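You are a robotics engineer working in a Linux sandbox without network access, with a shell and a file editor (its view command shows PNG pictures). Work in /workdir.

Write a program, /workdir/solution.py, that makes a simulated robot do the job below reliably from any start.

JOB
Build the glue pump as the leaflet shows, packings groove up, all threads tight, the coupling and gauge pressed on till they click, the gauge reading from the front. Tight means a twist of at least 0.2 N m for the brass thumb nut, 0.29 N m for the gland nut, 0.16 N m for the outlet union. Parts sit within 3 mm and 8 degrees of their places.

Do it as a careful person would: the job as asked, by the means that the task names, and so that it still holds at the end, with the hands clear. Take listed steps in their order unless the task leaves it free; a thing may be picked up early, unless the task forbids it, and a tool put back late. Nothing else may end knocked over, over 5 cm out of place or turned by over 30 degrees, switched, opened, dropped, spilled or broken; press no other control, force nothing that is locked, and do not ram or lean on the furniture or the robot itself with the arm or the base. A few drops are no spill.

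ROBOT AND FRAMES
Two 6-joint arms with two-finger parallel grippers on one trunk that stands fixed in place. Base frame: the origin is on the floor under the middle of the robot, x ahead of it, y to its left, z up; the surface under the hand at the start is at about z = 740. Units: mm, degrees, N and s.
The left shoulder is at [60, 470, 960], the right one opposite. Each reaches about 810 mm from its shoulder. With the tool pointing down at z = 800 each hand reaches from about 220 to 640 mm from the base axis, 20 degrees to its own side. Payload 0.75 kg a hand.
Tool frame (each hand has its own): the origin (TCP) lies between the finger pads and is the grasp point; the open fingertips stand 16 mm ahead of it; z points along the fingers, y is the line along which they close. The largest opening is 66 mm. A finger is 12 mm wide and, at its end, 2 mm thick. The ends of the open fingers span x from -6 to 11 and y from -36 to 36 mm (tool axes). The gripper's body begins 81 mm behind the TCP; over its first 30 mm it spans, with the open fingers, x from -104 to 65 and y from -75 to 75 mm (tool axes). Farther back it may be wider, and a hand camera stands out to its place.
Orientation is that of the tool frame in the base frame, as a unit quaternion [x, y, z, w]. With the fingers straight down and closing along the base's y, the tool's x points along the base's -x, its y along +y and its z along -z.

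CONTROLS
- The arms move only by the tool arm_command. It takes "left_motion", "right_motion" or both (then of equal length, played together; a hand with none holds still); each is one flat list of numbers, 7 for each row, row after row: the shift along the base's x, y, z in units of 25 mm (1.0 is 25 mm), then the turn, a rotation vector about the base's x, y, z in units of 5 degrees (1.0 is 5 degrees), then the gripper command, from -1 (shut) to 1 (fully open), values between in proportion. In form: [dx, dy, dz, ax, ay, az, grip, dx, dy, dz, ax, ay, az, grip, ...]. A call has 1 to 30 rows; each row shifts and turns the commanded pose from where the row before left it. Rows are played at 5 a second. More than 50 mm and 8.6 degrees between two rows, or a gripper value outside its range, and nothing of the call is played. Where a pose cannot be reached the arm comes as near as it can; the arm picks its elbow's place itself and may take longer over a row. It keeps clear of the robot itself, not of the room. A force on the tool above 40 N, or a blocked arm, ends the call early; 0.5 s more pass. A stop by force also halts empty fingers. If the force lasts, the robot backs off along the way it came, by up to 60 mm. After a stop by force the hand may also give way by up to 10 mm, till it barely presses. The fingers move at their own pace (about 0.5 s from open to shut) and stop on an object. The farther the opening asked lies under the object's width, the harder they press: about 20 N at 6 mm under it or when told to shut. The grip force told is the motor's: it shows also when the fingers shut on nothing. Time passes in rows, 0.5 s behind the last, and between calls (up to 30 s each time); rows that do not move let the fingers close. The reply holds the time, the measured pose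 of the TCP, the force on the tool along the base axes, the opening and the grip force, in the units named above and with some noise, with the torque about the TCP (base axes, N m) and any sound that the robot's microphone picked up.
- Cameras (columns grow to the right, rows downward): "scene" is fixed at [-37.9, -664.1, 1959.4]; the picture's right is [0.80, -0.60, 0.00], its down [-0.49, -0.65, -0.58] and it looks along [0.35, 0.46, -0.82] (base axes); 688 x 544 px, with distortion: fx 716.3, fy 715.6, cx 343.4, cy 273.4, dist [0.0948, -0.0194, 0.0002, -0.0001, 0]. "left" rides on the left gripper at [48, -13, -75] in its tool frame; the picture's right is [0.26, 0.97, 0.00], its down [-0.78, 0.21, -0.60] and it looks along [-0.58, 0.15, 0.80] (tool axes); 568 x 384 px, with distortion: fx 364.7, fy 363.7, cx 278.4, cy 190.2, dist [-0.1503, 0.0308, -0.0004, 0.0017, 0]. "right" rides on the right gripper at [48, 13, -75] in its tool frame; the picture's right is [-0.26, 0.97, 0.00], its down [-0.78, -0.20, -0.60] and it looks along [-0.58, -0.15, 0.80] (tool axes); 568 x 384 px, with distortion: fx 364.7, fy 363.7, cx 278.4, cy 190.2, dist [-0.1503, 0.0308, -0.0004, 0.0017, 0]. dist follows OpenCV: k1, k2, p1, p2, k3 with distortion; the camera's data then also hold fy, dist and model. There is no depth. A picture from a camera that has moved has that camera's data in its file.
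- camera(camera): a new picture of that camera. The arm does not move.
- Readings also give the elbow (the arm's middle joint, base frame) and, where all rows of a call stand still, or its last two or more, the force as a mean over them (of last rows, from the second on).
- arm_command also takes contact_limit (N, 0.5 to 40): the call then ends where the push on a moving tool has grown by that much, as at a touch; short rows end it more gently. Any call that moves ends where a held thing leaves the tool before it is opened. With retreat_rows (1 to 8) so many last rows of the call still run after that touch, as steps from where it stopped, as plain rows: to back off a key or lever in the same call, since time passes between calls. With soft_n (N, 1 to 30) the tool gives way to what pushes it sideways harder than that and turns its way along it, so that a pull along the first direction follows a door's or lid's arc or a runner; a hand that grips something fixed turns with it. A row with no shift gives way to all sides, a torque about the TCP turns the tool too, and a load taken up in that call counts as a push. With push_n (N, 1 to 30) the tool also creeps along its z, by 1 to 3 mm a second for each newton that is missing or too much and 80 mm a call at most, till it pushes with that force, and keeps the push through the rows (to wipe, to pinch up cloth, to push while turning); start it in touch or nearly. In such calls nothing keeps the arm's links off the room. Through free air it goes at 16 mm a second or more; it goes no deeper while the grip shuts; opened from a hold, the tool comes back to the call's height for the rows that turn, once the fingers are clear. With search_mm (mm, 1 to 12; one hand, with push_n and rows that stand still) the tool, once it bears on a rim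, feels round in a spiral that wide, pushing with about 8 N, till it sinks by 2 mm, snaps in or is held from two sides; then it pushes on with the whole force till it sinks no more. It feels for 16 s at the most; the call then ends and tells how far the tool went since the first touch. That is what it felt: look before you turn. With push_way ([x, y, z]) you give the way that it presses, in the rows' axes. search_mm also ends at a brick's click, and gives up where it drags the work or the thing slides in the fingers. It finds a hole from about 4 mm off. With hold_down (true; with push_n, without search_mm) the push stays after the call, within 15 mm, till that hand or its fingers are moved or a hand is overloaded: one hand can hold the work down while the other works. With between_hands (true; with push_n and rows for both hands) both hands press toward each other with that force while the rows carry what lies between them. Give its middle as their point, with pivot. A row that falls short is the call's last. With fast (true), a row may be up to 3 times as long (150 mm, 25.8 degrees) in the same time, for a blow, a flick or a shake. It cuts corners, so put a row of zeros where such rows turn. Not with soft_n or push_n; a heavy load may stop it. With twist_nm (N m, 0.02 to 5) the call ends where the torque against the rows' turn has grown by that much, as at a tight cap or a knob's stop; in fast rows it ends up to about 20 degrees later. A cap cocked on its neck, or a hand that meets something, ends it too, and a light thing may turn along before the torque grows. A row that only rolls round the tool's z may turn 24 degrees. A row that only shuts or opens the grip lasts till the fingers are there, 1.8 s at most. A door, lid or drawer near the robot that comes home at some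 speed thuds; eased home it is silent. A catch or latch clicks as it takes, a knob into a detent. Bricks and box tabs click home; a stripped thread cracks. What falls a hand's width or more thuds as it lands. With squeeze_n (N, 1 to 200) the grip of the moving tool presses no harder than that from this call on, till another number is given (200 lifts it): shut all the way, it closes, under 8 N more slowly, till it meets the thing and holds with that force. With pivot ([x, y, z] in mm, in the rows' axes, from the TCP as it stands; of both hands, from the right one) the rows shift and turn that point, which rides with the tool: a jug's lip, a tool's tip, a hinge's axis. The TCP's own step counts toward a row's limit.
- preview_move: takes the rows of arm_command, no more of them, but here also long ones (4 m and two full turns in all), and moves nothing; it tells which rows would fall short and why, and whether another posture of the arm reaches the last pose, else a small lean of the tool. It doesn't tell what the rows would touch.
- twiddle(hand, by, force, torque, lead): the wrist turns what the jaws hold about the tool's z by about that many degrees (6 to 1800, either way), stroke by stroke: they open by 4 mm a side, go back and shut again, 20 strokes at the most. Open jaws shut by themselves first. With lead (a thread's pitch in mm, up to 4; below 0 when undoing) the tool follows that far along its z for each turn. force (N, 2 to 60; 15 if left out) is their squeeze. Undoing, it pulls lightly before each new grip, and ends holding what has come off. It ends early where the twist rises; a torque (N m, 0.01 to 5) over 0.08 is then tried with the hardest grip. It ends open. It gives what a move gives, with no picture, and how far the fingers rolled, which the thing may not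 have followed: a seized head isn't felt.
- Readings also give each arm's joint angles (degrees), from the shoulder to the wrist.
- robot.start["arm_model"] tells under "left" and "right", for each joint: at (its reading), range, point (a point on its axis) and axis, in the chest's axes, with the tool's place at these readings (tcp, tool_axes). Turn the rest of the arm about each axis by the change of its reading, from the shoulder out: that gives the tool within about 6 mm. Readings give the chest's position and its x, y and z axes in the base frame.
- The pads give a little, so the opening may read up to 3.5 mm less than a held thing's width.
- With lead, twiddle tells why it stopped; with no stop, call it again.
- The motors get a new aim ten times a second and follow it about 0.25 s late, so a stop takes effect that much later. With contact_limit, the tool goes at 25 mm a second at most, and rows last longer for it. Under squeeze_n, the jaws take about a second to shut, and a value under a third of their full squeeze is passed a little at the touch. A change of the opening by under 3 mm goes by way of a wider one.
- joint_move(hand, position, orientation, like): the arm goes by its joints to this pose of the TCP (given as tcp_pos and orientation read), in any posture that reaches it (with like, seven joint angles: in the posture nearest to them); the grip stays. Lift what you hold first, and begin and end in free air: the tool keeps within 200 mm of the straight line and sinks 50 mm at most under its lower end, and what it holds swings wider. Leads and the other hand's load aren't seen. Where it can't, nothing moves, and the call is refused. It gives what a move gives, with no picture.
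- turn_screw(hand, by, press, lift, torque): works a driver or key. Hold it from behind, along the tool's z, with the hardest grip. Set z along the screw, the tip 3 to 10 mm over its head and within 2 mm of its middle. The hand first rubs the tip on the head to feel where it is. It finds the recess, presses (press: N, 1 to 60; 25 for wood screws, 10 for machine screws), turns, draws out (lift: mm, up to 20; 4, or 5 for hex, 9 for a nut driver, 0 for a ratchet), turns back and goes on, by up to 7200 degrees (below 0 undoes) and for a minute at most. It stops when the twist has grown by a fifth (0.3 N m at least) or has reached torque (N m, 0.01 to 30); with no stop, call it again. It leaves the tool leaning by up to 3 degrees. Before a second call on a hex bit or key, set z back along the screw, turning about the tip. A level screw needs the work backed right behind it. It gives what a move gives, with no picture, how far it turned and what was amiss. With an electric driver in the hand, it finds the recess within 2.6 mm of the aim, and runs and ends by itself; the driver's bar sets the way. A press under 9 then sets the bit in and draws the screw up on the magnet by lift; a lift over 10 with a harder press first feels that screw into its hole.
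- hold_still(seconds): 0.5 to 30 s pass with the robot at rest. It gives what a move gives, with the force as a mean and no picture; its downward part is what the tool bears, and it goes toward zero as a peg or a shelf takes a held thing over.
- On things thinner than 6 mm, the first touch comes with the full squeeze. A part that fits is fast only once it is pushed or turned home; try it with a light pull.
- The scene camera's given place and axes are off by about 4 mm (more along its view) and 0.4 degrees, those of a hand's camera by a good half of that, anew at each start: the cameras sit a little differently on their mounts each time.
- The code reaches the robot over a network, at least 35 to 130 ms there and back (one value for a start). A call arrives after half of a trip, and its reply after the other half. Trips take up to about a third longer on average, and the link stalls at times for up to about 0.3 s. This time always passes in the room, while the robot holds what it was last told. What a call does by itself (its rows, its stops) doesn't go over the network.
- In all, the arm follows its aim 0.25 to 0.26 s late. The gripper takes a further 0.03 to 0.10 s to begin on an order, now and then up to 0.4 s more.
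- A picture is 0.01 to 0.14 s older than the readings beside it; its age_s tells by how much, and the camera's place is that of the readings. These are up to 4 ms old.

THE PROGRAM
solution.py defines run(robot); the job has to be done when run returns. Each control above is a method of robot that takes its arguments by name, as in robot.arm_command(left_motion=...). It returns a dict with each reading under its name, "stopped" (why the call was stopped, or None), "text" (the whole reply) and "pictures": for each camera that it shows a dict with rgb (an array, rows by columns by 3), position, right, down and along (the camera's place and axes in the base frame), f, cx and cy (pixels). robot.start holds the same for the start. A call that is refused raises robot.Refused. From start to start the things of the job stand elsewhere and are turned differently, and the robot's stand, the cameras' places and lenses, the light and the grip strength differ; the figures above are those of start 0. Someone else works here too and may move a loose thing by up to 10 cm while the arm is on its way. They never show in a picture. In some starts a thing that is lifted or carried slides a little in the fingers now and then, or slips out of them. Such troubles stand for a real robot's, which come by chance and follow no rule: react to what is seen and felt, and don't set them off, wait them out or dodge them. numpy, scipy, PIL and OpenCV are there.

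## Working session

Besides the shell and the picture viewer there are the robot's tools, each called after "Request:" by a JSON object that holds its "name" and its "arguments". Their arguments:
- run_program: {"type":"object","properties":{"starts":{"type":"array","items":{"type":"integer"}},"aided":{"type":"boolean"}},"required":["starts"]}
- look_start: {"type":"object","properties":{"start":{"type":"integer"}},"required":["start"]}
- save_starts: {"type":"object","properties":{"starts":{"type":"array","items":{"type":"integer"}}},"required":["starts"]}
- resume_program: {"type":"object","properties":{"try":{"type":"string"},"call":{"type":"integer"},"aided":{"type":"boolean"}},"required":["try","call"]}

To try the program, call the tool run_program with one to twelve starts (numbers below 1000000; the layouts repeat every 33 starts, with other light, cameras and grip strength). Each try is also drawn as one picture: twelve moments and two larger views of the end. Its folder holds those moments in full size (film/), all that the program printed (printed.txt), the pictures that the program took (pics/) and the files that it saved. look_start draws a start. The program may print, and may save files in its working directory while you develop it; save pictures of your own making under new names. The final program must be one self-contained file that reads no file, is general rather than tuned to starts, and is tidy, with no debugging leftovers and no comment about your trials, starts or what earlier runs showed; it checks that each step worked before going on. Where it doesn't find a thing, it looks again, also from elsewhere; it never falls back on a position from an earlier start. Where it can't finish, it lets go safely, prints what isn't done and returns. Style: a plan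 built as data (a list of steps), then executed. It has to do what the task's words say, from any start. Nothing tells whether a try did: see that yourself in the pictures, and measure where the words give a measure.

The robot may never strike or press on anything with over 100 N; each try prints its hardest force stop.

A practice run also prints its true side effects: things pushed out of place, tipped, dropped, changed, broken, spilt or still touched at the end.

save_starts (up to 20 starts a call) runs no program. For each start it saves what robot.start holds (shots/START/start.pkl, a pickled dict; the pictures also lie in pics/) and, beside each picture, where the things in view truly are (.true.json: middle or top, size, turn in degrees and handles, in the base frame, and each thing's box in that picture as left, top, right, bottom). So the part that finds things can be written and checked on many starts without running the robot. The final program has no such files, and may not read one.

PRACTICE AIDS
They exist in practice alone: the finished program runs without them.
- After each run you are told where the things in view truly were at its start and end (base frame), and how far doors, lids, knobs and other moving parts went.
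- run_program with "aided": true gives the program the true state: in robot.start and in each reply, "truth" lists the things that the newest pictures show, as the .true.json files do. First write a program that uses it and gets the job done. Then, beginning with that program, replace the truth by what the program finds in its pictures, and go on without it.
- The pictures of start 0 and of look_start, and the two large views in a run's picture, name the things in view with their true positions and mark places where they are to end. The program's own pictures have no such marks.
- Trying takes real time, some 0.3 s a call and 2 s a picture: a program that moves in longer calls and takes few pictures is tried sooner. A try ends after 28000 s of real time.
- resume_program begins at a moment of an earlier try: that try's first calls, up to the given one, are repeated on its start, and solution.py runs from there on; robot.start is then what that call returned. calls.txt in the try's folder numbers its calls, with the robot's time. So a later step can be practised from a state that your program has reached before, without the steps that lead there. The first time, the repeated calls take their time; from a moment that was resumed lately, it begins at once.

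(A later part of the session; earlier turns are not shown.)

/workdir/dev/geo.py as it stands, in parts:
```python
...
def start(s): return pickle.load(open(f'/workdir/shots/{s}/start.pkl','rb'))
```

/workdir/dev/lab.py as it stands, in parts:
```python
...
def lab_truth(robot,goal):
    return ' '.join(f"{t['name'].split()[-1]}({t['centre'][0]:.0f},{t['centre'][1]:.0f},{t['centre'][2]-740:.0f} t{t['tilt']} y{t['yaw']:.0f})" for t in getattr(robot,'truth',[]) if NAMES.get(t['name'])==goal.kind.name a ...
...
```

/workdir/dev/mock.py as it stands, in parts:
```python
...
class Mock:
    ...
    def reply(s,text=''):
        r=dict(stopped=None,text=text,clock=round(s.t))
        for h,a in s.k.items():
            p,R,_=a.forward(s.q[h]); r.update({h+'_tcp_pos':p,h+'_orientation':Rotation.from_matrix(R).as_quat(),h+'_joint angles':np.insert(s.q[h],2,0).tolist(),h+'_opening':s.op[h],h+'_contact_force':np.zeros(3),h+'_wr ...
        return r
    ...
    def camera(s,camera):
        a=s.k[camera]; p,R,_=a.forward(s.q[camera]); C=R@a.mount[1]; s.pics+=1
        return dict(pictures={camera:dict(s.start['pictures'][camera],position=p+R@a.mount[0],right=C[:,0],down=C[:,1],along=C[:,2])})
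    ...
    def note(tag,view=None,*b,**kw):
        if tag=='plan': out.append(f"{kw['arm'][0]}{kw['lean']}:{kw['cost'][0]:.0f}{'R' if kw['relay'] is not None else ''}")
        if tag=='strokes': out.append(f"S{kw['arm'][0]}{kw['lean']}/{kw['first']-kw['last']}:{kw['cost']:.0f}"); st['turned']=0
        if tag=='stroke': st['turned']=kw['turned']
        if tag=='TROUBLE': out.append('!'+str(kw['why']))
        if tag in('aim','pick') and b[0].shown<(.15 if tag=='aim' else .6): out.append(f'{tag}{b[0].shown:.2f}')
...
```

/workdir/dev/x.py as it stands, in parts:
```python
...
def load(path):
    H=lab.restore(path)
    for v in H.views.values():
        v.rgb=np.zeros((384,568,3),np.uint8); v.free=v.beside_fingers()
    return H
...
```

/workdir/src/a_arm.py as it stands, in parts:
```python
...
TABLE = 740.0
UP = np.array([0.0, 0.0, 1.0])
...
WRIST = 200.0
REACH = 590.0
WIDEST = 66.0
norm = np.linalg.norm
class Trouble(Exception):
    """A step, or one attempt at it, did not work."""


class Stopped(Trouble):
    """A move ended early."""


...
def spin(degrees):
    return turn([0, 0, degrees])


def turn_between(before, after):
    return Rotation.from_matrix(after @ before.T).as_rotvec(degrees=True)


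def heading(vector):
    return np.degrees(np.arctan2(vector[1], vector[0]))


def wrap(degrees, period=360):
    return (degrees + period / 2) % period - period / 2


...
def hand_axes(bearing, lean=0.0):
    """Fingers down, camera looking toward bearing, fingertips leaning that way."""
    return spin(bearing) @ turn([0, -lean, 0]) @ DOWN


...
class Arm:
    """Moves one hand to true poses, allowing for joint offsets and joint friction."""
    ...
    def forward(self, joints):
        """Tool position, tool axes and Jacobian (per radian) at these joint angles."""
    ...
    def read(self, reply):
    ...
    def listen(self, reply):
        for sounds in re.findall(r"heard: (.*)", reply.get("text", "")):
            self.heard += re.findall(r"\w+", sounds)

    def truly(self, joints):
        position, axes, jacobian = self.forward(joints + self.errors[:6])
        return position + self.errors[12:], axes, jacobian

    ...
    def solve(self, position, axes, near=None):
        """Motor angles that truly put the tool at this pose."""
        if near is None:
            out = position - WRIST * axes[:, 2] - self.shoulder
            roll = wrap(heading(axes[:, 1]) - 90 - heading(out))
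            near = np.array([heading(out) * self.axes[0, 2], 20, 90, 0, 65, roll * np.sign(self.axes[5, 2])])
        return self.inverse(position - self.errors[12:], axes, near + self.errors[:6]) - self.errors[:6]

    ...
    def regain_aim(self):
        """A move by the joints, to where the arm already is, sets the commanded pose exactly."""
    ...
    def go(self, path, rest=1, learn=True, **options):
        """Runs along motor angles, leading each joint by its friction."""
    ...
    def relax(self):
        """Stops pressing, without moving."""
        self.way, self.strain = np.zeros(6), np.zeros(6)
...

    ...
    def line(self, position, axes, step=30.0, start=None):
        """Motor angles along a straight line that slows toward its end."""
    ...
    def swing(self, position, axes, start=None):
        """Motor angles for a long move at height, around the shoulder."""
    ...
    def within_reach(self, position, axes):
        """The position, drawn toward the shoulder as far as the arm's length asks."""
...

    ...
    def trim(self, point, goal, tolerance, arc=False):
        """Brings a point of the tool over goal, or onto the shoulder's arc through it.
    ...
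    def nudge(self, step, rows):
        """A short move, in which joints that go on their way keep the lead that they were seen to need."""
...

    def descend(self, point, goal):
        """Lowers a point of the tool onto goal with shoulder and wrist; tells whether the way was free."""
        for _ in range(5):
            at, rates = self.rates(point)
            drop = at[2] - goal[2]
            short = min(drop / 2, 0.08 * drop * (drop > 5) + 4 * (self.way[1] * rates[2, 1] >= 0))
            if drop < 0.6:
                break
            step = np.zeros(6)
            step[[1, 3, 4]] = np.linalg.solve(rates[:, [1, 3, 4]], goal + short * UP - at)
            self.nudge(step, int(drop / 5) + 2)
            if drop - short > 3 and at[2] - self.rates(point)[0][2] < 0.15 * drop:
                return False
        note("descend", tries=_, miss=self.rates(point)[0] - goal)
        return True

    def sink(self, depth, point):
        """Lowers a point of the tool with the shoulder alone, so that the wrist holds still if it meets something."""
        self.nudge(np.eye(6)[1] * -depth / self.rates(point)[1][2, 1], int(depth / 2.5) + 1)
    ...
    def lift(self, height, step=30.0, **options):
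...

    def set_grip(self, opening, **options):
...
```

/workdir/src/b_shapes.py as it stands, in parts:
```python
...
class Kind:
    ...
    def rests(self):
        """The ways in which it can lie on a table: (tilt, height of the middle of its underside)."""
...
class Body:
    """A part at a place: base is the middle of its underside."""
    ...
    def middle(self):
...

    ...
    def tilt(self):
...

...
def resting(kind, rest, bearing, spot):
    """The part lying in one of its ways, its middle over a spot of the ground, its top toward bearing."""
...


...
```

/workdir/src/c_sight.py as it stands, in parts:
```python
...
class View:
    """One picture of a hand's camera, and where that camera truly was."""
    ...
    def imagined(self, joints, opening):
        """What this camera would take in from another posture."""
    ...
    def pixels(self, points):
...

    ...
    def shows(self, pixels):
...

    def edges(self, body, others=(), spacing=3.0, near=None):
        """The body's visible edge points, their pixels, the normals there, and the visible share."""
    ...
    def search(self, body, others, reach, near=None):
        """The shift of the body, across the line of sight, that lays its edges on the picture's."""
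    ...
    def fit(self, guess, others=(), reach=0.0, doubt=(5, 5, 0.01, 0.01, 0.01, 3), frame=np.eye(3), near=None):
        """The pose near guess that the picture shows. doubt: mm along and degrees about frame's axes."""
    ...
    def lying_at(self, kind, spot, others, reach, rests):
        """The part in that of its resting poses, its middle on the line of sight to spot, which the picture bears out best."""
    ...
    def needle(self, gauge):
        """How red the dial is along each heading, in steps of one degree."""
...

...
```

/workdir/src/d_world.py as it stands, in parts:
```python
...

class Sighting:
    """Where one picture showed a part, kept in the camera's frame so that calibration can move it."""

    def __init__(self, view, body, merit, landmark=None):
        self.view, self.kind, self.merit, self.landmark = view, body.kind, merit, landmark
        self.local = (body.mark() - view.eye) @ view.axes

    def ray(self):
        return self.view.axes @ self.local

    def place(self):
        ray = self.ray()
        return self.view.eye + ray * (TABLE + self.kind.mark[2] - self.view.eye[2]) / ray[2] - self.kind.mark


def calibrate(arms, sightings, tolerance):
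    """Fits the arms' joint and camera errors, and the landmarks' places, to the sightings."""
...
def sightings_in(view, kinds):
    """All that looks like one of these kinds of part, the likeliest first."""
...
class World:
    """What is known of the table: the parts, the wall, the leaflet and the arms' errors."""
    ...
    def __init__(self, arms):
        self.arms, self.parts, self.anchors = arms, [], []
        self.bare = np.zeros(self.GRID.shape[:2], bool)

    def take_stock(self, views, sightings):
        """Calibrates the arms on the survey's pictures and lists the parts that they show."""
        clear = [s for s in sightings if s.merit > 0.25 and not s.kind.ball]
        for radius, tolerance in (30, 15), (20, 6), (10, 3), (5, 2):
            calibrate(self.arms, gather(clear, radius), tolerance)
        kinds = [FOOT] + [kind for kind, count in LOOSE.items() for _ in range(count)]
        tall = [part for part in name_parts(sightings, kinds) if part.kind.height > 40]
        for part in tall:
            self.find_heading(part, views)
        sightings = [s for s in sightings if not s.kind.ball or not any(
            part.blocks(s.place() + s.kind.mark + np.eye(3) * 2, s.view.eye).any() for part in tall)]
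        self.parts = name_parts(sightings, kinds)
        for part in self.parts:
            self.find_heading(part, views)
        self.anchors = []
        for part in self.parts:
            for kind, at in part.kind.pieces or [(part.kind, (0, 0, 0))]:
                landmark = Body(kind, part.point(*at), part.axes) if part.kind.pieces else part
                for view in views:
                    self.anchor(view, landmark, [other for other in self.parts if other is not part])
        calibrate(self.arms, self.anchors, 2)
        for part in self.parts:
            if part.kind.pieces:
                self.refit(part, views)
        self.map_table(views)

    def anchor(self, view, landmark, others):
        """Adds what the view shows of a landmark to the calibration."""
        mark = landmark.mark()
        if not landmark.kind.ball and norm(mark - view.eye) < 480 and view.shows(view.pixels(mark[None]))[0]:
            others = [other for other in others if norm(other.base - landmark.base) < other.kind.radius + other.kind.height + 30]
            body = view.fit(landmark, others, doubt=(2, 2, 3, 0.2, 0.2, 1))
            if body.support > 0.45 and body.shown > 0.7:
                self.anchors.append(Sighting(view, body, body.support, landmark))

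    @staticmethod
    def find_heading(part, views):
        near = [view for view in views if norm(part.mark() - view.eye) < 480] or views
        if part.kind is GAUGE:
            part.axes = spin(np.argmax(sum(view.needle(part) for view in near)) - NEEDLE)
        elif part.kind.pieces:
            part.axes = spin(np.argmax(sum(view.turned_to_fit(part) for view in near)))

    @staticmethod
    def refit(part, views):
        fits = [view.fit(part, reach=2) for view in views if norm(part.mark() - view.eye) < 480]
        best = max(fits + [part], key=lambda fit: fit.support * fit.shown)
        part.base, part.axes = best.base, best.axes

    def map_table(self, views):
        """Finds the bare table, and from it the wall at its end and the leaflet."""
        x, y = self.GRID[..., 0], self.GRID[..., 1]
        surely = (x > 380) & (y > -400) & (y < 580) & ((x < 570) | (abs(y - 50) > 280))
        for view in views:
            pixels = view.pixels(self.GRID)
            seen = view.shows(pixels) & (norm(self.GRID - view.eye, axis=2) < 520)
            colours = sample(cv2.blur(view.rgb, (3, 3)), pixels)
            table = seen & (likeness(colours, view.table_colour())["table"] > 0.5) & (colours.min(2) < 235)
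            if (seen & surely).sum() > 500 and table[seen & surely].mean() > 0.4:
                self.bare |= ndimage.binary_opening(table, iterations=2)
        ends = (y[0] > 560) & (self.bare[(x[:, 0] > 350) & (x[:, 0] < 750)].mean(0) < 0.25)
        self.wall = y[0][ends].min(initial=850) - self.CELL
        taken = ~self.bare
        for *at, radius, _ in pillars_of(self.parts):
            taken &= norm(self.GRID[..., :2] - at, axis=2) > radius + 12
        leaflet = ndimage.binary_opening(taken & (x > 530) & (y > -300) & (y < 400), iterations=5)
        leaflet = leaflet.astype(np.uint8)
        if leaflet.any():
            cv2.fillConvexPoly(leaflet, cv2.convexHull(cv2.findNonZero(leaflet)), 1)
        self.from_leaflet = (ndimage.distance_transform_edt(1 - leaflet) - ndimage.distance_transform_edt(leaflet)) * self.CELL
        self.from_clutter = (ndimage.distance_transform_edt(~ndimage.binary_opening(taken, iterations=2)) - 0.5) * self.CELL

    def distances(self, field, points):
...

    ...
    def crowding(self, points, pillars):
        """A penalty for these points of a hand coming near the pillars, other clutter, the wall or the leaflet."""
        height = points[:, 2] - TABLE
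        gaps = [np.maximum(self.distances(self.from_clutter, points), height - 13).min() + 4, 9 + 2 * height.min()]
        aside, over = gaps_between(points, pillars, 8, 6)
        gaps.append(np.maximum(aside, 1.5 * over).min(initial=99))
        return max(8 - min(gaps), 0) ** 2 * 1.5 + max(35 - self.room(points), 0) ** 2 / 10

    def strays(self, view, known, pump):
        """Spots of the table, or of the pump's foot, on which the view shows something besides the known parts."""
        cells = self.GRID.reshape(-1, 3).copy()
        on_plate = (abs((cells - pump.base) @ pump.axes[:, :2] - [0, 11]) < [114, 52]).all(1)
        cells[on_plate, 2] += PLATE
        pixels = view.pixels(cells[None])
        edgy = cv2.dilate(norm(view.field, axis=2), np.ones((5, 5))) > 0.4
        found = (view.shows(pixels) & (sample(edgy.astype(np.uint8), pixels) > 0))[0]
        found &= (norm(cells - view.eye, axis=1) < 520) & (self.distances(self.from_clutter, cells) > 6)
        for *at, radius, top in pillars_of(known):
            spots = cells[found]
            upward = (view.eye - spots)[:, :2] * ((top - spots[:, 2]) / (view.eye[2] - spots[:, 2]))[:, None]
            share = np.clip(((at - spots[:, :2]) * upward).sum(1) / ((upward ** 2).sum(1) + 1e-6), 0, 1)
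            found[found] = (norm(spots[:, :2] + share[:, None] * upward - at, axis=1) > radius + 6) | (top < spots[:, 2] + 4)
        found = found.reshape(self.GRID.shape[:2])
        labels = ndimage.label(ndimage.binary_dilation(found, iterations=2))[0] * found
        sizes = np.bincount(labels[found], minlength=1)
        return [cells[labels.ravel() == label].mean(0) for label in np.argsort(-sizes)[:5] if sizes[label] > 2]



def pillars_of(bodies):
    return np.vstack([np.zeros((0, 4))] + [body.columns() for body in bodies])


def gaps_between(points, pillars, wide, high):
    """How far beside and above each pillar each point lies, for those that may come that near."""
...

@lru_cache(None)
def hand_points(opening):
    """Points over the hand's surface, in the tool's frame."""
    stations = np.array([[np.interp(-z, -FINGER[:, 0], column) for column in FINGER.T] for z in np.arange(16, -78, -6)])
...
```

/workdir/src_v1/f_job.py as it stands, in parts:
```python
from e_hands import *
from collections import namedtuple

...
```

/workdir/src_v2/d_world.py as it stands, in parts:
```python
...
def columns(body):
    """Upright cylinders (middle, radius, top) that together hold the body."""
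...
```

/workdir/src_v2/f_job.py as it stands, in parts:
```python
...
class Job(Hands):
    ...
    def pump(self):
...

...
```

```bash
cd /workdir; free -g | head -2; python3 - <<'E'
import re
def swap(name,new):
    global s
    m=re.search(r'    def '+name+r'\(self.*?(?=\n    def |\n    @|\n\n\ndef |\n\n\nclass |\Z)',s,re.S); s=s[:m.start()]+new.strip('\n')+'\n'+s[m.end():] if new else s[:m.start()]+s[m.end()+1:]
p='src/a_arm.py'; s=open(p).read()
swap('descend','''
    def descend(self, point, goal):
        """Lowers a point of the tool onto goal with shoulder and wrist, or till it rests on something."""
        owed = 0.0
        for _ in range(5):
            at, rates = self.rates(point)
            drop = at[2] - goal[2]
            short = min(drop / 2, 0.08 * drop * (drop > 5) + 4 * (self.way[1] * rates[2, 1] >= 0))
            if drop < 0.6 or owed > 9:
                break
            step = np.zeros(6)
            step[[1, 3, 4]] = np.linalg.solve(rates[:, [1, 3, 4]], goal + short * UP - at)
            self.nudge(step, int(drop / 5) + 2)
            owed += self.rates(point)[0][2] - goal[2] - short
        note("descend", tries=_, owed=owed, miss=self.rates(point)[0] - goal)
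        if owed > 9:
            self.relax()
''')
s=s.replace('''class Stopped(Trouble):''','''class Impasse(Exception):
    """Trying again would not help."""


class Stopped(Trouble):''').replace('"""A step, or one attempt at it, did not work."""','"""An attempt did not work."""')
open(p,'w').write(s)

p='src/d_world.py'; s=open(p).read()
s=s.replace("9 + 2 * height.min()]","height[AT_TIPS:].min() + 4]")
s=s.replace('''@lru_cache(None)
def hand_points(opening):
    """Points over the hand's surface, in the tool's frame."""''','''@lru_cache(None)
def hand_points(opening):
    """Points over the hand's surface, in the tool's frame; the first AT_TIPS of them lie on the fingertips."""''')
s=s.replace('''class Sighting:''','''AT_TIPS = 48


class Sighting:''')
s=s.replace("self.arms, self.parts, self.anchors = arms, [], []","self.arms, self.parts, self.pump = arms, [], None")
s=s.replace('''        self.anchors = []
''','''        anchors = []
''').replace('''                for view in views:
                    self.anchor(view, landmark, [other for other in self.parts if other is not part])
        calibrate(self.arms, self.anchors, 2)''','''                anchors += self.anchors(views, landmark, [other for other in self.parts if other is not part])
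        calibrate(self.arms, anchors, 2)''').replace('''        self.map_table(views)

''','''        self.map_table(views)
        self.pump = next((part for part in self.parts if part.kind is FOOT), None)
        return len(self.parts) == len(kinds)

''',1).replace("lists the parts that they show.","lists their parts; tells whether all were found.")
swap('anchor','''
    @staticmethod
    def anchors(views, landmark, others):
        """The close, clear sightings of a landmark."""
        mark = landmark.mark()
        others = [other for other in others if norm(other.base - landmark.base) < other.kind.radius + other.kind.height + 30]
        for view in views:
            if not landmark.kind.ball and norm(mark - view.eye) < 480 and view.shows(view.pixels(mark[None]))[0]:
                body = view.fit(landmark, others, doubt=(2, 2, 3, 0.2, 0.2, 1))
                if body.support > 0.45 and body.shown > 0.7:
                    yield Sighting(view, body, body.support, landmark)
''')
s=s.replace('''    def strays(self, view, known, pump):''','''    def ground(self, points):
        """The spots of the table, or of the pump's foot, under these points."""
        on_plate = (abs((points - self.pump.base) @ self.pump.axes[:, :2] - [0, 11]) < [115, 53]).all(-1)
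        return points * [1, 1, 0] + np.multiply.outer(TABLE + PLATE * on_plate, UP)

    def strays(self, view):''').replace('''        """Spots of the table, or of the pump's foot, on which the view shows something besides the known parts."""
        cells = self.GRID.reshape(-1, 3).copy()
        on_plate = (abs((cells - pump.base) @ pump.axes[:, :2] - [0, 11]) < [114, 52]).all(1)
        cells[on_plate, 2] += PLATE
''','''        """Spots of the ground on which the view shows something besides the known parts."""
        cells = self.ground(self.GRID.reshape(-1, 3))
''').replace("pillars_of(known)","pillars_of(self.parts)")
s=s.replace('''

def pillars_of''','''
    def free_spots(self, part, wanted, *ways):
        """A few places on the bare table, with the wanted room round them, well within the reach of the arms."""
        spots = self.GRID[::4, ::4].reshape(-1, 3)
        room = np.minimum(self.distances(self.from_clutter, spots), spots[:, 0] - 230)
        for *at, radius, top in pillars_of(self.parts):
            room = np.minimum(room, norm(spots[:, :2] - at, axis=1) - radius - min(top - TABLE, 90) / 3)
        room -= part.kind.radius
        costs = np.maximum(wanted - room, 0) ** 2 / 5 + 1e4 * (room < 12) + norm(spots - part.base, axis=1) / 50
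        for arm, lean in ways:
            reach = norm((spots - arm.shoulder)[:, :2], axis=1) - WRIST * np.sin(np.radians(abs(lean)))
            costs += np.maximum(reach - 500, 0) ** 2 / 150
        for _ in range(3):
            spot = spots[costs.argmin()]
            if costs.min() < 1e4:
                yield spot
            costs += 1e4 * (norm(spots - spot, axis=1) < 60)


def pillars_of''',1)
open(p,'w').write(s)
E
cat > src/e_hands.py <<'E'
from d_world import *
from collections import namedtuple


# ------------------------------------------------------------------ looking, picking and placing

SURVEY = [(460, 140, 990, -75, 15), (425, 205, 1010, -110, -20), (275, 210, 1005, -75, -15), (270, 110, 1000, -15, -15),
          (290, 390, 1025, -20, -20), (325, 405, 955, 75, -10), (500, 400, 990, 70, -15), (385, 460, 1000, 25, -10),
          (510, 480, 1000, -45, -15), (520, 310, 1005, -15, 15)]
PARK = (310, 420, 1040, -15, 0)
TIPS = 16.0
BEARINGS = np.arange(0, 360, 12)
LEANS = (0, 8, -12, 15, 22, 29, 36, 43, 50, 57)


def into_body(arm, joints):
    """How far each point of the hand lies behind, and below, the edge of the room that the robot keeps round its body."""
    position, axes, _ = arm.forward(joints)
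    x, y, z = (position + hand_points(WIDEST) @ axes.T).T
    return np.array([183 - x, np.where(abs(abs(y) - 470) < 130, 940, 840) - z])


class Grip:
    """How an upright part is held: its width there, and the fingertips' height above its underside."""

    def __init__(self, width, height, spare=14.0, squeeze=200, x=3.5, y=0.0):
        self.width, self.height, self.open, self.squeeze = width, height, min(width + spare, WIDEST), squeeze
        self.x, self.y = x, y

    def holds(self, opening):
        return max(self.width - 4, 2) < opening < self.width + 2.5

    def tool_at(self, body, axes):
        """Where the tool stands with the lowest corner of its tips at the grip's height."""
        lean = -axes[2, 0]
        return body.base + (self.height + 4.7 * abs(lean) - 4.5 * lean ** 2) * UP - axes @ [self.x + 4.5 * lean, self.y, TIPS]


class TurningGrip(Grip):
    """How a part that has fallen over is held: across its axis, at that height on it."""

    def tool_at(self, body, axes):
        tips = body.point(0, 0, self.height) + 3 * axes[:, 2]
        tips[2] = max(tips[2], TABLE + 1.5 + 4.7 * abs(axes[2, 0]))
        return tips - axes @ [4.4, 0, TIPS]


GRIPS = {SEAT: Grip(30, 9), LARGE_BALL: Grip(19, 6), CAGE: Grip(37, 22), CYLINDER: Grip(44, 65),
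         GASKET: Grip(4.8, 3.5, squeeze=6, x=4.4, y=25), PISTON: Grip(12, 80), CASTING: Grip(36, 26), NUT: Grip(27, 6.5),
         RING: Grip(26, 2), BLUE: Grip(26, 2), WHITE: Grip(26, 2), GLAND: Grip(46, 9), COUPLING: Grip(22, 8),
         SMALL_BALL: Grip(14, 4), UNION: Grip(30, 18.5), GAUGE: Grip(44, 18)}
TURNING_GRIPS = {kind: TurningGrip(grip.width, kind.height / 2) for kind, grip in GRIPS.items()}
TURNING_GRIPS.update({CYLINDER: TurningGrip(47.5, 38, 18), PISTON: TurningGrip(12, 36), NUT: TurningGrip(27, 10),
                      COUPLING: TurningGrip(22, 10), UNION: TurningGrip(30, 17), GAUGE: TurningGrip(44, 21)})

# take, put: the tool's axes at both ends. where: the part as it is to be put.
Move = namedtuple("Move", "arm grip take put where")
# part: as it stood when it was taken. held: the same in the tool's frame.
Load = namedtuple("Load", "move part held")


class Hands:
    """The two arms at the table."""

    def __init__(self, robot):
        self.robot, self.heard = robot, []
        self.arms = [Arm(robot, name, self.heard) for name in ("left", "right")]
        self.world = World(self.arms)
        self.active, self.load, self.views, self.mirages = None, None, {}, []
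        self.failures, self.random = 0, np.random.default_rng(0)

    def look(self, arm):
        reply = self.robot.camera(camera=arm.name)
        arm.listen(reply)
        self.views[arm] = View(arm, reply["pictures"][arm.name])
        return self.views[arm]

    @staticmethod
    def listed_pose(arm, x, y, z, bearing, lean):
        side = np.sign(arm.shoulder[1])
        return np.array([x, side * y, z], float), hand_axes(side * bearing, lean)

    def survey(self):
        """Looks over the whole table, and once more from other places if a part is missing."""
        views, sightings = [], []
        for arm in self.arms:
            arm.regain_aim()
        self.arms[1].go(self.arms[1].swing(*self.listed_pose(self.arms[1], *PARK)))
        for shift in (0, 0, 0, 0, 0), (-15, 35, -25, 22, -3):
            for arm in self.arms:
                for pose in SURVEY:
                    arm.go(arm.swing(*self.listed_pose(arm, *np.add(pose, shift))), rest=2)
                    views.append(self.look(arm))
                    sightings += sightings_in(views[-1], [*LOOSE, FOOT])
                arm.go(arm.swing(*self.listed_pose(arm, *PARK)))
            if self.world.take_stock(views, sightings):
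                break
        note("survey", views=len(views), found=len(self.world.parts), wall=self.world.wall)
        if not self.world.pump:
            raise Impasse("the pump foot was not found")

    def bodies(self, but=None):
        return [body for body in self.world.parts if body is not but]

    # ---------------------------------------------------------- getting about

    def hull(self, opening):
        """Points over the hand and what it holds, in the tool's frame."""
        if not self.load:
            return hand_points(round(opening))
        held = self.load.held
        rims = [(x + r * np.cos(angle), y + r * np.sin(angle), z) for x, y, r, top in held.kind.columns()
                for angle in np.arange(12) * np.pi / 6 for z in (0, top)]
        return np.vstack([hand_points(round(opening)), held.base + rims @ held.axes.T])

    def park(self):
        if self.active:
            self.travel(self.active, *self.listed_pose(self.active, *PARK), WIDEST)
            self.active = None

    def travel(self, arm, position, axes, opening=None, rest=1):
        """Goes up, across and down again. A load is carried no higher than it has to be."""
        if arm is not self.active:
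            self.park()
        self.active = arm
        points, pillars = self.hull(max(arm.opening, opening or 0)), pillars_of(self.bodies())

        def clear_height(joints):
            hull, (behind, below) = arm.hull(joints, points), into_body(arm, joints)
            aside, over = gaps_between(hull, pillars, 22, 1e3)
            return arm.truly(joints)[0][2] + max(TABLE + 32 - hull[:, 2].min(), 20 - over[aside < 22].min(initial=1e3),
                                                 below[behind > 2].max(initial=-1e3) + 5)

        (at, turned), height = arm.pose(), clear_height(arm.joints)
        if at[2] < height - 8:
            arm.go(arm.line(arm.within_reach(np.r_[at[:2], height], turned), turned, 25), rest=0, learn=False)
        if not arm.sure:
            arm.regain_aim()
        arm.grip = arm.grip if opening is None else opening
        track = self.track(arm, position, axes, points)
        poses = [arm.truly(joints)[:2] for joints in track]
        along = np.cumsum([0] + [norm((b[0] - a[0])[:2]) + norm(turn_between(a[1], b[1])) for a, b in zip(poses, poses[1:])])
        heights, levels = np.array([clear_height(joints) for joints in track]), np.array([at[2] for at, _ in poses])
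        if self.load:
            levels[1:-1] = TABLE
        else:
            levels = np.maximum(levels, np.minimum(levels + np.minimum(along, along[-1] - along) / 2, TABLE + 145))
        heights = (np.maximum(heights, levels) - 1.2 * np.maximum(abs(along - along[:, None]) - 20, 0)).max(1)
        path = [arm.solve(arm.within_reach(np.r_[at[:2], height], turned), turned, joints)
                for (at, turned), height, joints in zip(poses, heights, track)]
        arm.go(path[int(heights[0] < levels[0] + 8):] + arm.line(position, axes, 25, path[-1]), rest)

    def track(self, arm, position, axes, points):
        """Motor angles for the way across: direct, or else drawn back from the wall and the leaflet."""
        track = [arm.joints] + arm.swing(position, axes)
        room = [self.world.room(arm.hull(joints, points)) for joints in track]
        if min(room) < min(room[0], room[-1], 33) - 3:
            (at, turned), limits = arm.pose(), np.array([450, self.world.wall - 150, 2000])
            track = [arm.joints] + arm.line(np.minimum(at, limits), turned, 38)
            track += arm.swing(np.minimum(position, limits), axes, track[-1])
            track += arm.line(position, axes, 38, track[-1])
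        return track

    # ---------------------------------------------------------- choosing a hold

    def awkwardness(self, arm, lean, body, grip, bodies, bearings, rise=40.0):
        """For each of the bearings, what speaks against holding the body so; 100 is too much."""
        points, costs = hand_points(round(grip.open)), np.full(len(bearings), 1000.0)
        pillars = pillars_of(bodies)
        pillars = pillars[norm(pillars[:, :2] - body.base[:2], axis=1) > 4]
        for index, bearing in enumerate(bearings):
            axes = hand_axes(bearing, lean)
            position = grip.tool_at(body, axes)
            wrist = position - WRIST * axes[:, 2] - arm.shoulder
            stretch = max(norm(wrist), norm(wrist + rise * UP))
            if stretch < REACH + 8 and norm(wrist[:2]) > 130:
                try:
                    joints = arm.solve(position, axes)
                except Trouble:
                    continue
                margin = np.minimum(joints - arm.limits[:, 0], arm.limits[:, 1] - joints)
                costs[index] = (max(stretch - 530, 0) ** 2 / 100 + (np.maximum(25 - margin, 0) ** 2).sum() / 4
                                + max(28 - joints[4], 0) ** 2 / 3 + max(into_body(arm, joints).min(0).max() + 6, 0) ** 2
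                                + abs(joints[5]) / 50 + abs(joints[3]) / 10
                                + self.world.crowding(arm.hull(joints, points), pillars))
        return costs + 4 * min(self.failures, 4) * self.random.random(len(costs))

    @staticmethod
    def best_leg(kind, take, put):
        """The cheapest pair of bearings that leaves the part turned as wanted: (cost, to take, to put)."""
        total = take[:, None] + put + 1e4 * ((BEARINGS[:, None] - BEARINGS) % (kind.period or 12) != 0)
        first, second = np.unravel_index(total.argmin(), total.shape)
        return total.min(), BEARINGS[first], BEARINGS[second]

    def plan_move(self, part, goal, rise):
        """How to bring an upright part to goal, or first to a free spot from which that is easier."""
        kind, grip, bodies = part.kind, GRIPS[part.kind], self.bodies(part)
        take, put, choices = {}, {}, []
        for lean in LEANS:
            if choices and min(choice[0][0] for choice in choices) < min(lean ** 2 / 30, lean ** 2 / 125 + 25):
                break
            for way in ((arm, lean) for arm in self.arms):
                take[way] = self.awkwardness(*way, part, grip, bodies, part.heading() + BEARINGS) + lean ** 2 / 125
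                put[way] = self.awkwardness(*way, goal, grip, bodies, goal.heading() + BEARINGS, rise) + lean ** 2 / 40
                choices.append((self.best_leg(kind, take[way], put[way]), way, goal))
        leg, way, where = min(choices, key=lambda choice: choice[0])
        giver, taker = min(take, key=lambda way: take[way].min()), min(put, key=lambda way: put[way].min())
        least = leg[0] - 25
        if take[giver].min() + put[taker].min() < least:
            for spot in self.world.free_spots(part, 35, giver, taker):
                down, up = (self.awkwardness(*way, Body(kind, spot), grip, bodies, BEARINGS) for way in (giver, taker))
                for steps in range(len(BEARINGS) if kind.period else 1):
                    first = self.best_leg(kind, take[giver], np.roll(down, -steps))
                    total = first[0] + self.best_leg(kind, np.roll(up, -steps), put[taker])[0]
                    if total < least:
                        least, leg, way, where = total, first, giver, Body(kind, spot, spin(BEARINGS[steps]))
        note("plan", kind=kind.name, arm=way[0].name, lean=way[1], cost=leg[0], relay=None if where is goal else where.base)
        if leg[0] > 500:
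            raise Impasse(f"no hand can move the {kind.name} to its place")
        return Move(way[0], grip, hand_axes(part.heading() + leg[1], way[1]), hand_axes(where.heading() + leg[2], way[1]), where)

    def plan_turn(self, part):
        """How to bring a part that has fallen over nearer to standing: the hand leans one way to take it, the other to put it."""
        kind, grip, bodies, choices = part.kind, TURNING_GRIPS[part.kind], self.bodies(part), []

        def costs(arm, side, change, body, headings):
            return self.awkwardness(arm, 7 + side * change / 2, body, grip, bodies, headings + 90 - 90 * side)

        headings = BEARINGS if part.tilt() > 160 else np.array([part.heading()])
        for arm, rest in product(self.arms, kind.rests()):
            change = np.clip(part.tilt() - rest[0], 0, 92)
            takes = {side: costs(arm, side, -change, part, headings) for side in (1, -1)}
            if not -10 < part.tilt() - rest[0] < 105 or rest[0] > 160 or min(map(min, takes.values())) > 500:
                continue
            for spot in self.world.free_spots(part, 60, (arm, 0)):
                body, onward = resting(kind, rest, 0, spot), 0
                if rest[0]:
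                    onward = 30 + np.min([costs(*way, -min(rest[0], 92), body, BEARINGS) for way in product(self.arms, (1, -1))], 0)
                for side, take in takes.items():
                    put = costs(arm, side, change, body, BEARINGS) + onward
                    first, second, back = headings[take.argmin()], BEARINGS[put.argmin()], 90 - 90 * side
                    choices.append((take.min() + put.min(), Move(arm, grip, hand_axes(first + back, 7 - side * change / 2),
                                    hand_axes(second + back, 7 + side * change / 2), resting(kind, rest, second, spot))))
        cost, move = min(choices, key=lambda choice: choice[0], default=(1e4, None))
        note("turn", kind=kind.name, cost=cost, tilt=part.tilt(), to=move and (move.arm.name, round(move.where.tilt()), move.where.base, round(move.take[2, 0], 2)))
        if cost > 800:
            raise Impasse(f"no hand can stand the {kind.name} up again")
        return move

    # ---------------------------------------------------------- looking closely

    def look_from(self, arm, poses, body, worth):
        """Takes a picture of the body from the best of these (position, axes, merit); worth rates what each would show."""
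        opening = arm.opening if self.load else WIDEST
        view, points = self.views[arm].imagined(arm.joints, opening), self.hull(opening)
        pillars, choices = pillars_of(self.bodies(body) + [body]), []
        near = [other for other in self.bodies(body) if norm((other.base - body.base)[:2]) < other.kind.radius + other.kind.height]
        for wanted, axes, merit in poses:
            position = arm.within_reach(wanted, axes)
            try:
                joints = arm.solve(position, axes)
            except Trouble:
                continue
            held = [self.in_world(self.load.held, position, axes)] if self.load else []
            margin = np.minimum(joints - arm.limits[:, 0], arm.limits[:, 1] - joints).min()
            choices.append((merit * worth(view.imagined(joints, opening), near + held) - max(10 - margin, 0) ** 2
                            - self.world.crowding(arm.hull(joints, points), pillars) - max(20 - joints[4], 0) ** 2
                            - max(into_body(arm, joints).min(0).max() + 4, 0) ** 2, position, axes))
        if not choices:
            raise Trouble(f"the {arm.name} hand cannot look at the {body.kind.name}")
        self.travel(arm, *max(choices, key=lambda choice: choice[0])[1:], None if self.load else WIDEST, rest=2)
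        return self.look(arm)

    def look_at(self, arm, body, axes):
        """Takes a close, steep picture of the body, if that can be with the tool turned like these axes."""
        spot, turns = np.r_[body.middle()[:2], body.columns()[:, 3].max()], [(axes, 1)]
        if axes[2, 0] < -0.2:
            outward = heading(spot - arm.shoulder)
            turns += [(hand_axes(heading(axes[:, 1]) - 90), 0.9)]
            turns += [(hand_axes(outward, lean) @ spin(roll), 0.75) for lean in (20, 42) for roll in (-150, 150)]
        poses = [(spot + turned @ [max(22, body.kind.radius) + x, y, -z], turned, merit * (1 - np.hypot(x, y) / 150))
                 for turned, merit in turns for x in (-20, 0, 20) for y in (-20, 0, 20) for z in (50, 75, 105, 140)]

        def worth(view, others):
            sight = view.eye - spot
            return 700 * view.edges(body, others, 8)[3] * max(sight[2], 0) ** 1.5 / norm(sight) ** 2

        return self.look_from(arm, poses, body, worth)

    def vantages(self, spot):
        """Places from which to look for something near that spot, and then anywhere."""
        arm = min(self.arms, key=lambda arm: norm(spot - arm.shoulder))
        for swerve, back, height in (0, 70, 980), (-70, 110, 990), (70, 110, 990), (0, 190, 1010), (0, 0, 1000):
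            axes = hand_axes(heading(spot - arm.shoulder) + swerve, -12)
            position = np.r_[np.clip(spot[:2] + back * axes[:2, 0], [260, -600], [500, self.world.wall - 140]), height]
            yield arm, arm.within_reach(position, axes), axes
        for arm in sorted(self.arms, key=lambda other: other is not arm):
            for pose in SURVEY:
                yield arm, *self.listed_pose(arm, *pose)

    def search_for(self, kind, spot, fell):
        """Finds a part that is no longer where it was, however it lies."""
        for vantage in self.vantages(spot):
            self.travel(*vantage, WIDEST, rest=2)
            view = self.look(vantage[0])
            found = [view.lying_at(kind, stray, self.bodies(), 8 + kind.height / 4, kind.rests()) for stray in self.world.strays(view)]
            found += [view.fit(Body(kind, sighting.place()), self.bodies()) for sighting in sightings_in(view, [*LOOSE, FOOT])
                      if sighting.kind is kind and sighting.merit > 0.2]
            note("search", view, *found, ev=[round(body.evidence) for body in found])
            taken = self.mirages + [body.middle() for body in self.bodies()]
            found = [body for body in found if body.support > 0.36 and body.shown > 0.6
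                     and all(norm(body.middle() - other) > 10 for other in taken)]
            if found:
                part = max(found, key=lambda body: body.evidence)
                part.fell = fell or part.tilt() > 25
                if part.tilt() < 25:
                    self.world.find_heading(part, [view])
                self.world.parts.append(part)
                return part
        raise Impasse(f"the {kind.name} was not found")

    def see_closely(self, arm, part, axes):
        """The part as a close picture shows it."""
        view, kind = self.look_at(arm, part, axes), part.kind
        seen = view.fit(part, self.bodies(part), reach=8)
        if part.fell and len(kind.rests()) > 1:
            sight, ground = part.middle() - view.eye, self.world.ground(part.middle())
            seen = view.lying_at(kind, view.eye + sight * (ground - view.eye)[2] / sight[2], self.bodies(part), 10, kind.rests())
            if not 25 < seen.tilt() < 160:
                seen.axes = spin(part.heading() - seen.heading()) @ seen.axes
        if kind is GAUGE and seen.tilt() < 25:
            self.world.find_heading(seen, [view])
        note("pick", view, seen, moved=seen.base - part.base, yaw=seen.heading(), tilt=seen.tilt(), truth=lab_truth(self.robot, seen))
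        return seen

    # ---------------------------------------------------------- taking and leaving

    def fetch(self, part, goal, rise):
        """Takes the part so that it can be put at goal, first standing it up or handing it over if need be."""
        for _ in range(12):
            move = self.plan_turn(part) if part.tilt() > 25 else self.plan_move(part, goal, rise)
            seen = self.see_closely(move.arm, part, move.take)
            if seen.support < (0.4 if part.kind.ball else 0.28):
                self.world.parts.remove(part)
                self.mirages.append(part.middle())
                part = self.search_for(part.kind, part.base, part.fell)
                continue
            turned, tipped = wrap(seen.heading() - part.heading()), seen.tilt() - part.tilt()
            part.base, part.axes = seen.base, seen.axes
            if abs(turned) < 12 and abs(tipped) < 12:
                self.pick(part, move._replace(take=spin(turned) @ move.take))
                if move.where is goal:
                    return
                self.set_down(move.where, move.put)
        raise Trouble(f"the {part.kind.name} could not be picked up")

    def reach_round(self, arm, part, grip, axes):
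        """Brings the open fingers down on both sides of the part."""
        position = grip.tool_at(part, axes)
        self.travel(arm, np.r_[position[:2], part.columns()[:, 3].max() + 11 - (axes @ [grip.x, 0, TIPS])[2]], axes, grip.open)
        arm.trim(np.zeros(3), position, 0.9)
        arm.descend(np.zeros(3), position)

    @staticmethod
    def close_on(arm, part, grip):
        arm.set_grip(0, squeeze_n=grip.squeeze)
        if not grip.holds(arm.opening):
            raise Trouble(f"the fingers did not close on the {part.kind.name}")

    @staticmethod
    def open_off(arm, part, grip):
        position, axes = arm.pose()
        arm.set_grip(grip.width + 10)
        arm.lift(max(part.columns()[:, 3].max() + 12 - (position + TIPS * axes[:, 2])[2], 12), 15, learn=False)

    def pick(self, part, move):
        arm, fell, part.fell = move.arm, part.fell, True
        self.reach_round(arm, part, move.grip, move.take)
        position, turned = arm.pose()
        self.close_on(arm, part, move.grip)
        note("grip", opening=arm.opening, force=arm.reply[arm.name + "_finger_force"], miss=position - move.grip.tool_at(part, move.take))
        part.fell, base = fell, (part.base - position) @ turned * [1, 0, 1] + [0, move.grip.y, 0]
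        self.world.parts.remove(part)
        self.load = Load(move, part, Body(part.kind, base, turned.T @ part.axes))
        arm.lift(32, 12)

    def set_down(self, where, axes):
        arm, part, point = self.active, self.load.part, self.load.held.base
        self.travel(arm, where.base + 14 * UP - axes @ point, axes)
        arm.descend(point, where.base + 0.5 * UP)
        part.base, part.axes = where.base, where.axes
        self.world.parts.append(part)
        self.let_go()

    def let_go(self):
        (move, _, held), self.load = self.load, None
        self.open_off(move.arm, self.in_world(held, *move.arm.pose()), move.grip)

    @staticmethod
    def in_world(held, position, axes):
        return Body(held.kind, position + axes @ held.base, axes @ held.axes)

    def see_held(self, view):
        """Learns from the picture how the part sits in the fingers."""
        held = self.load.held
        doubt = (1.5, 0.3, 1, 0.01, 0.01, 0.01) if held.kind.ball else (2, 1.5, 1, 1, 3, 3)
        seen = view.fit(self.in_world(held, view.at, view.hand), reach=3, doubt=doubt, frame=view.hand)
        if held.kind is GAUGE:
            seen.axes = spin(wrap(np.argmax(view.needle(seen)) - NEEDLE - seen.heading())) @ seen.axes
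        base, axes = (seen.base - view.at) @ view.hand, view.hand.T @ seen.axes
        note("held", view, seen, moved=base - held.base, tilt=turn_between(held.axes, axes))
        if seen.support > 0.28:
            held.base, held.axes = base, axes
        return self.in_world(held, view.at, view.hand)
E
sed -i 's/^from collections import namedtuple$/from collections import namedtuple\nfrom itertools import product/' src/e_hands.py
```

```text
               total        used        free      shared  buff/cache   available
Mem:               3           0           3           0           0           3
```

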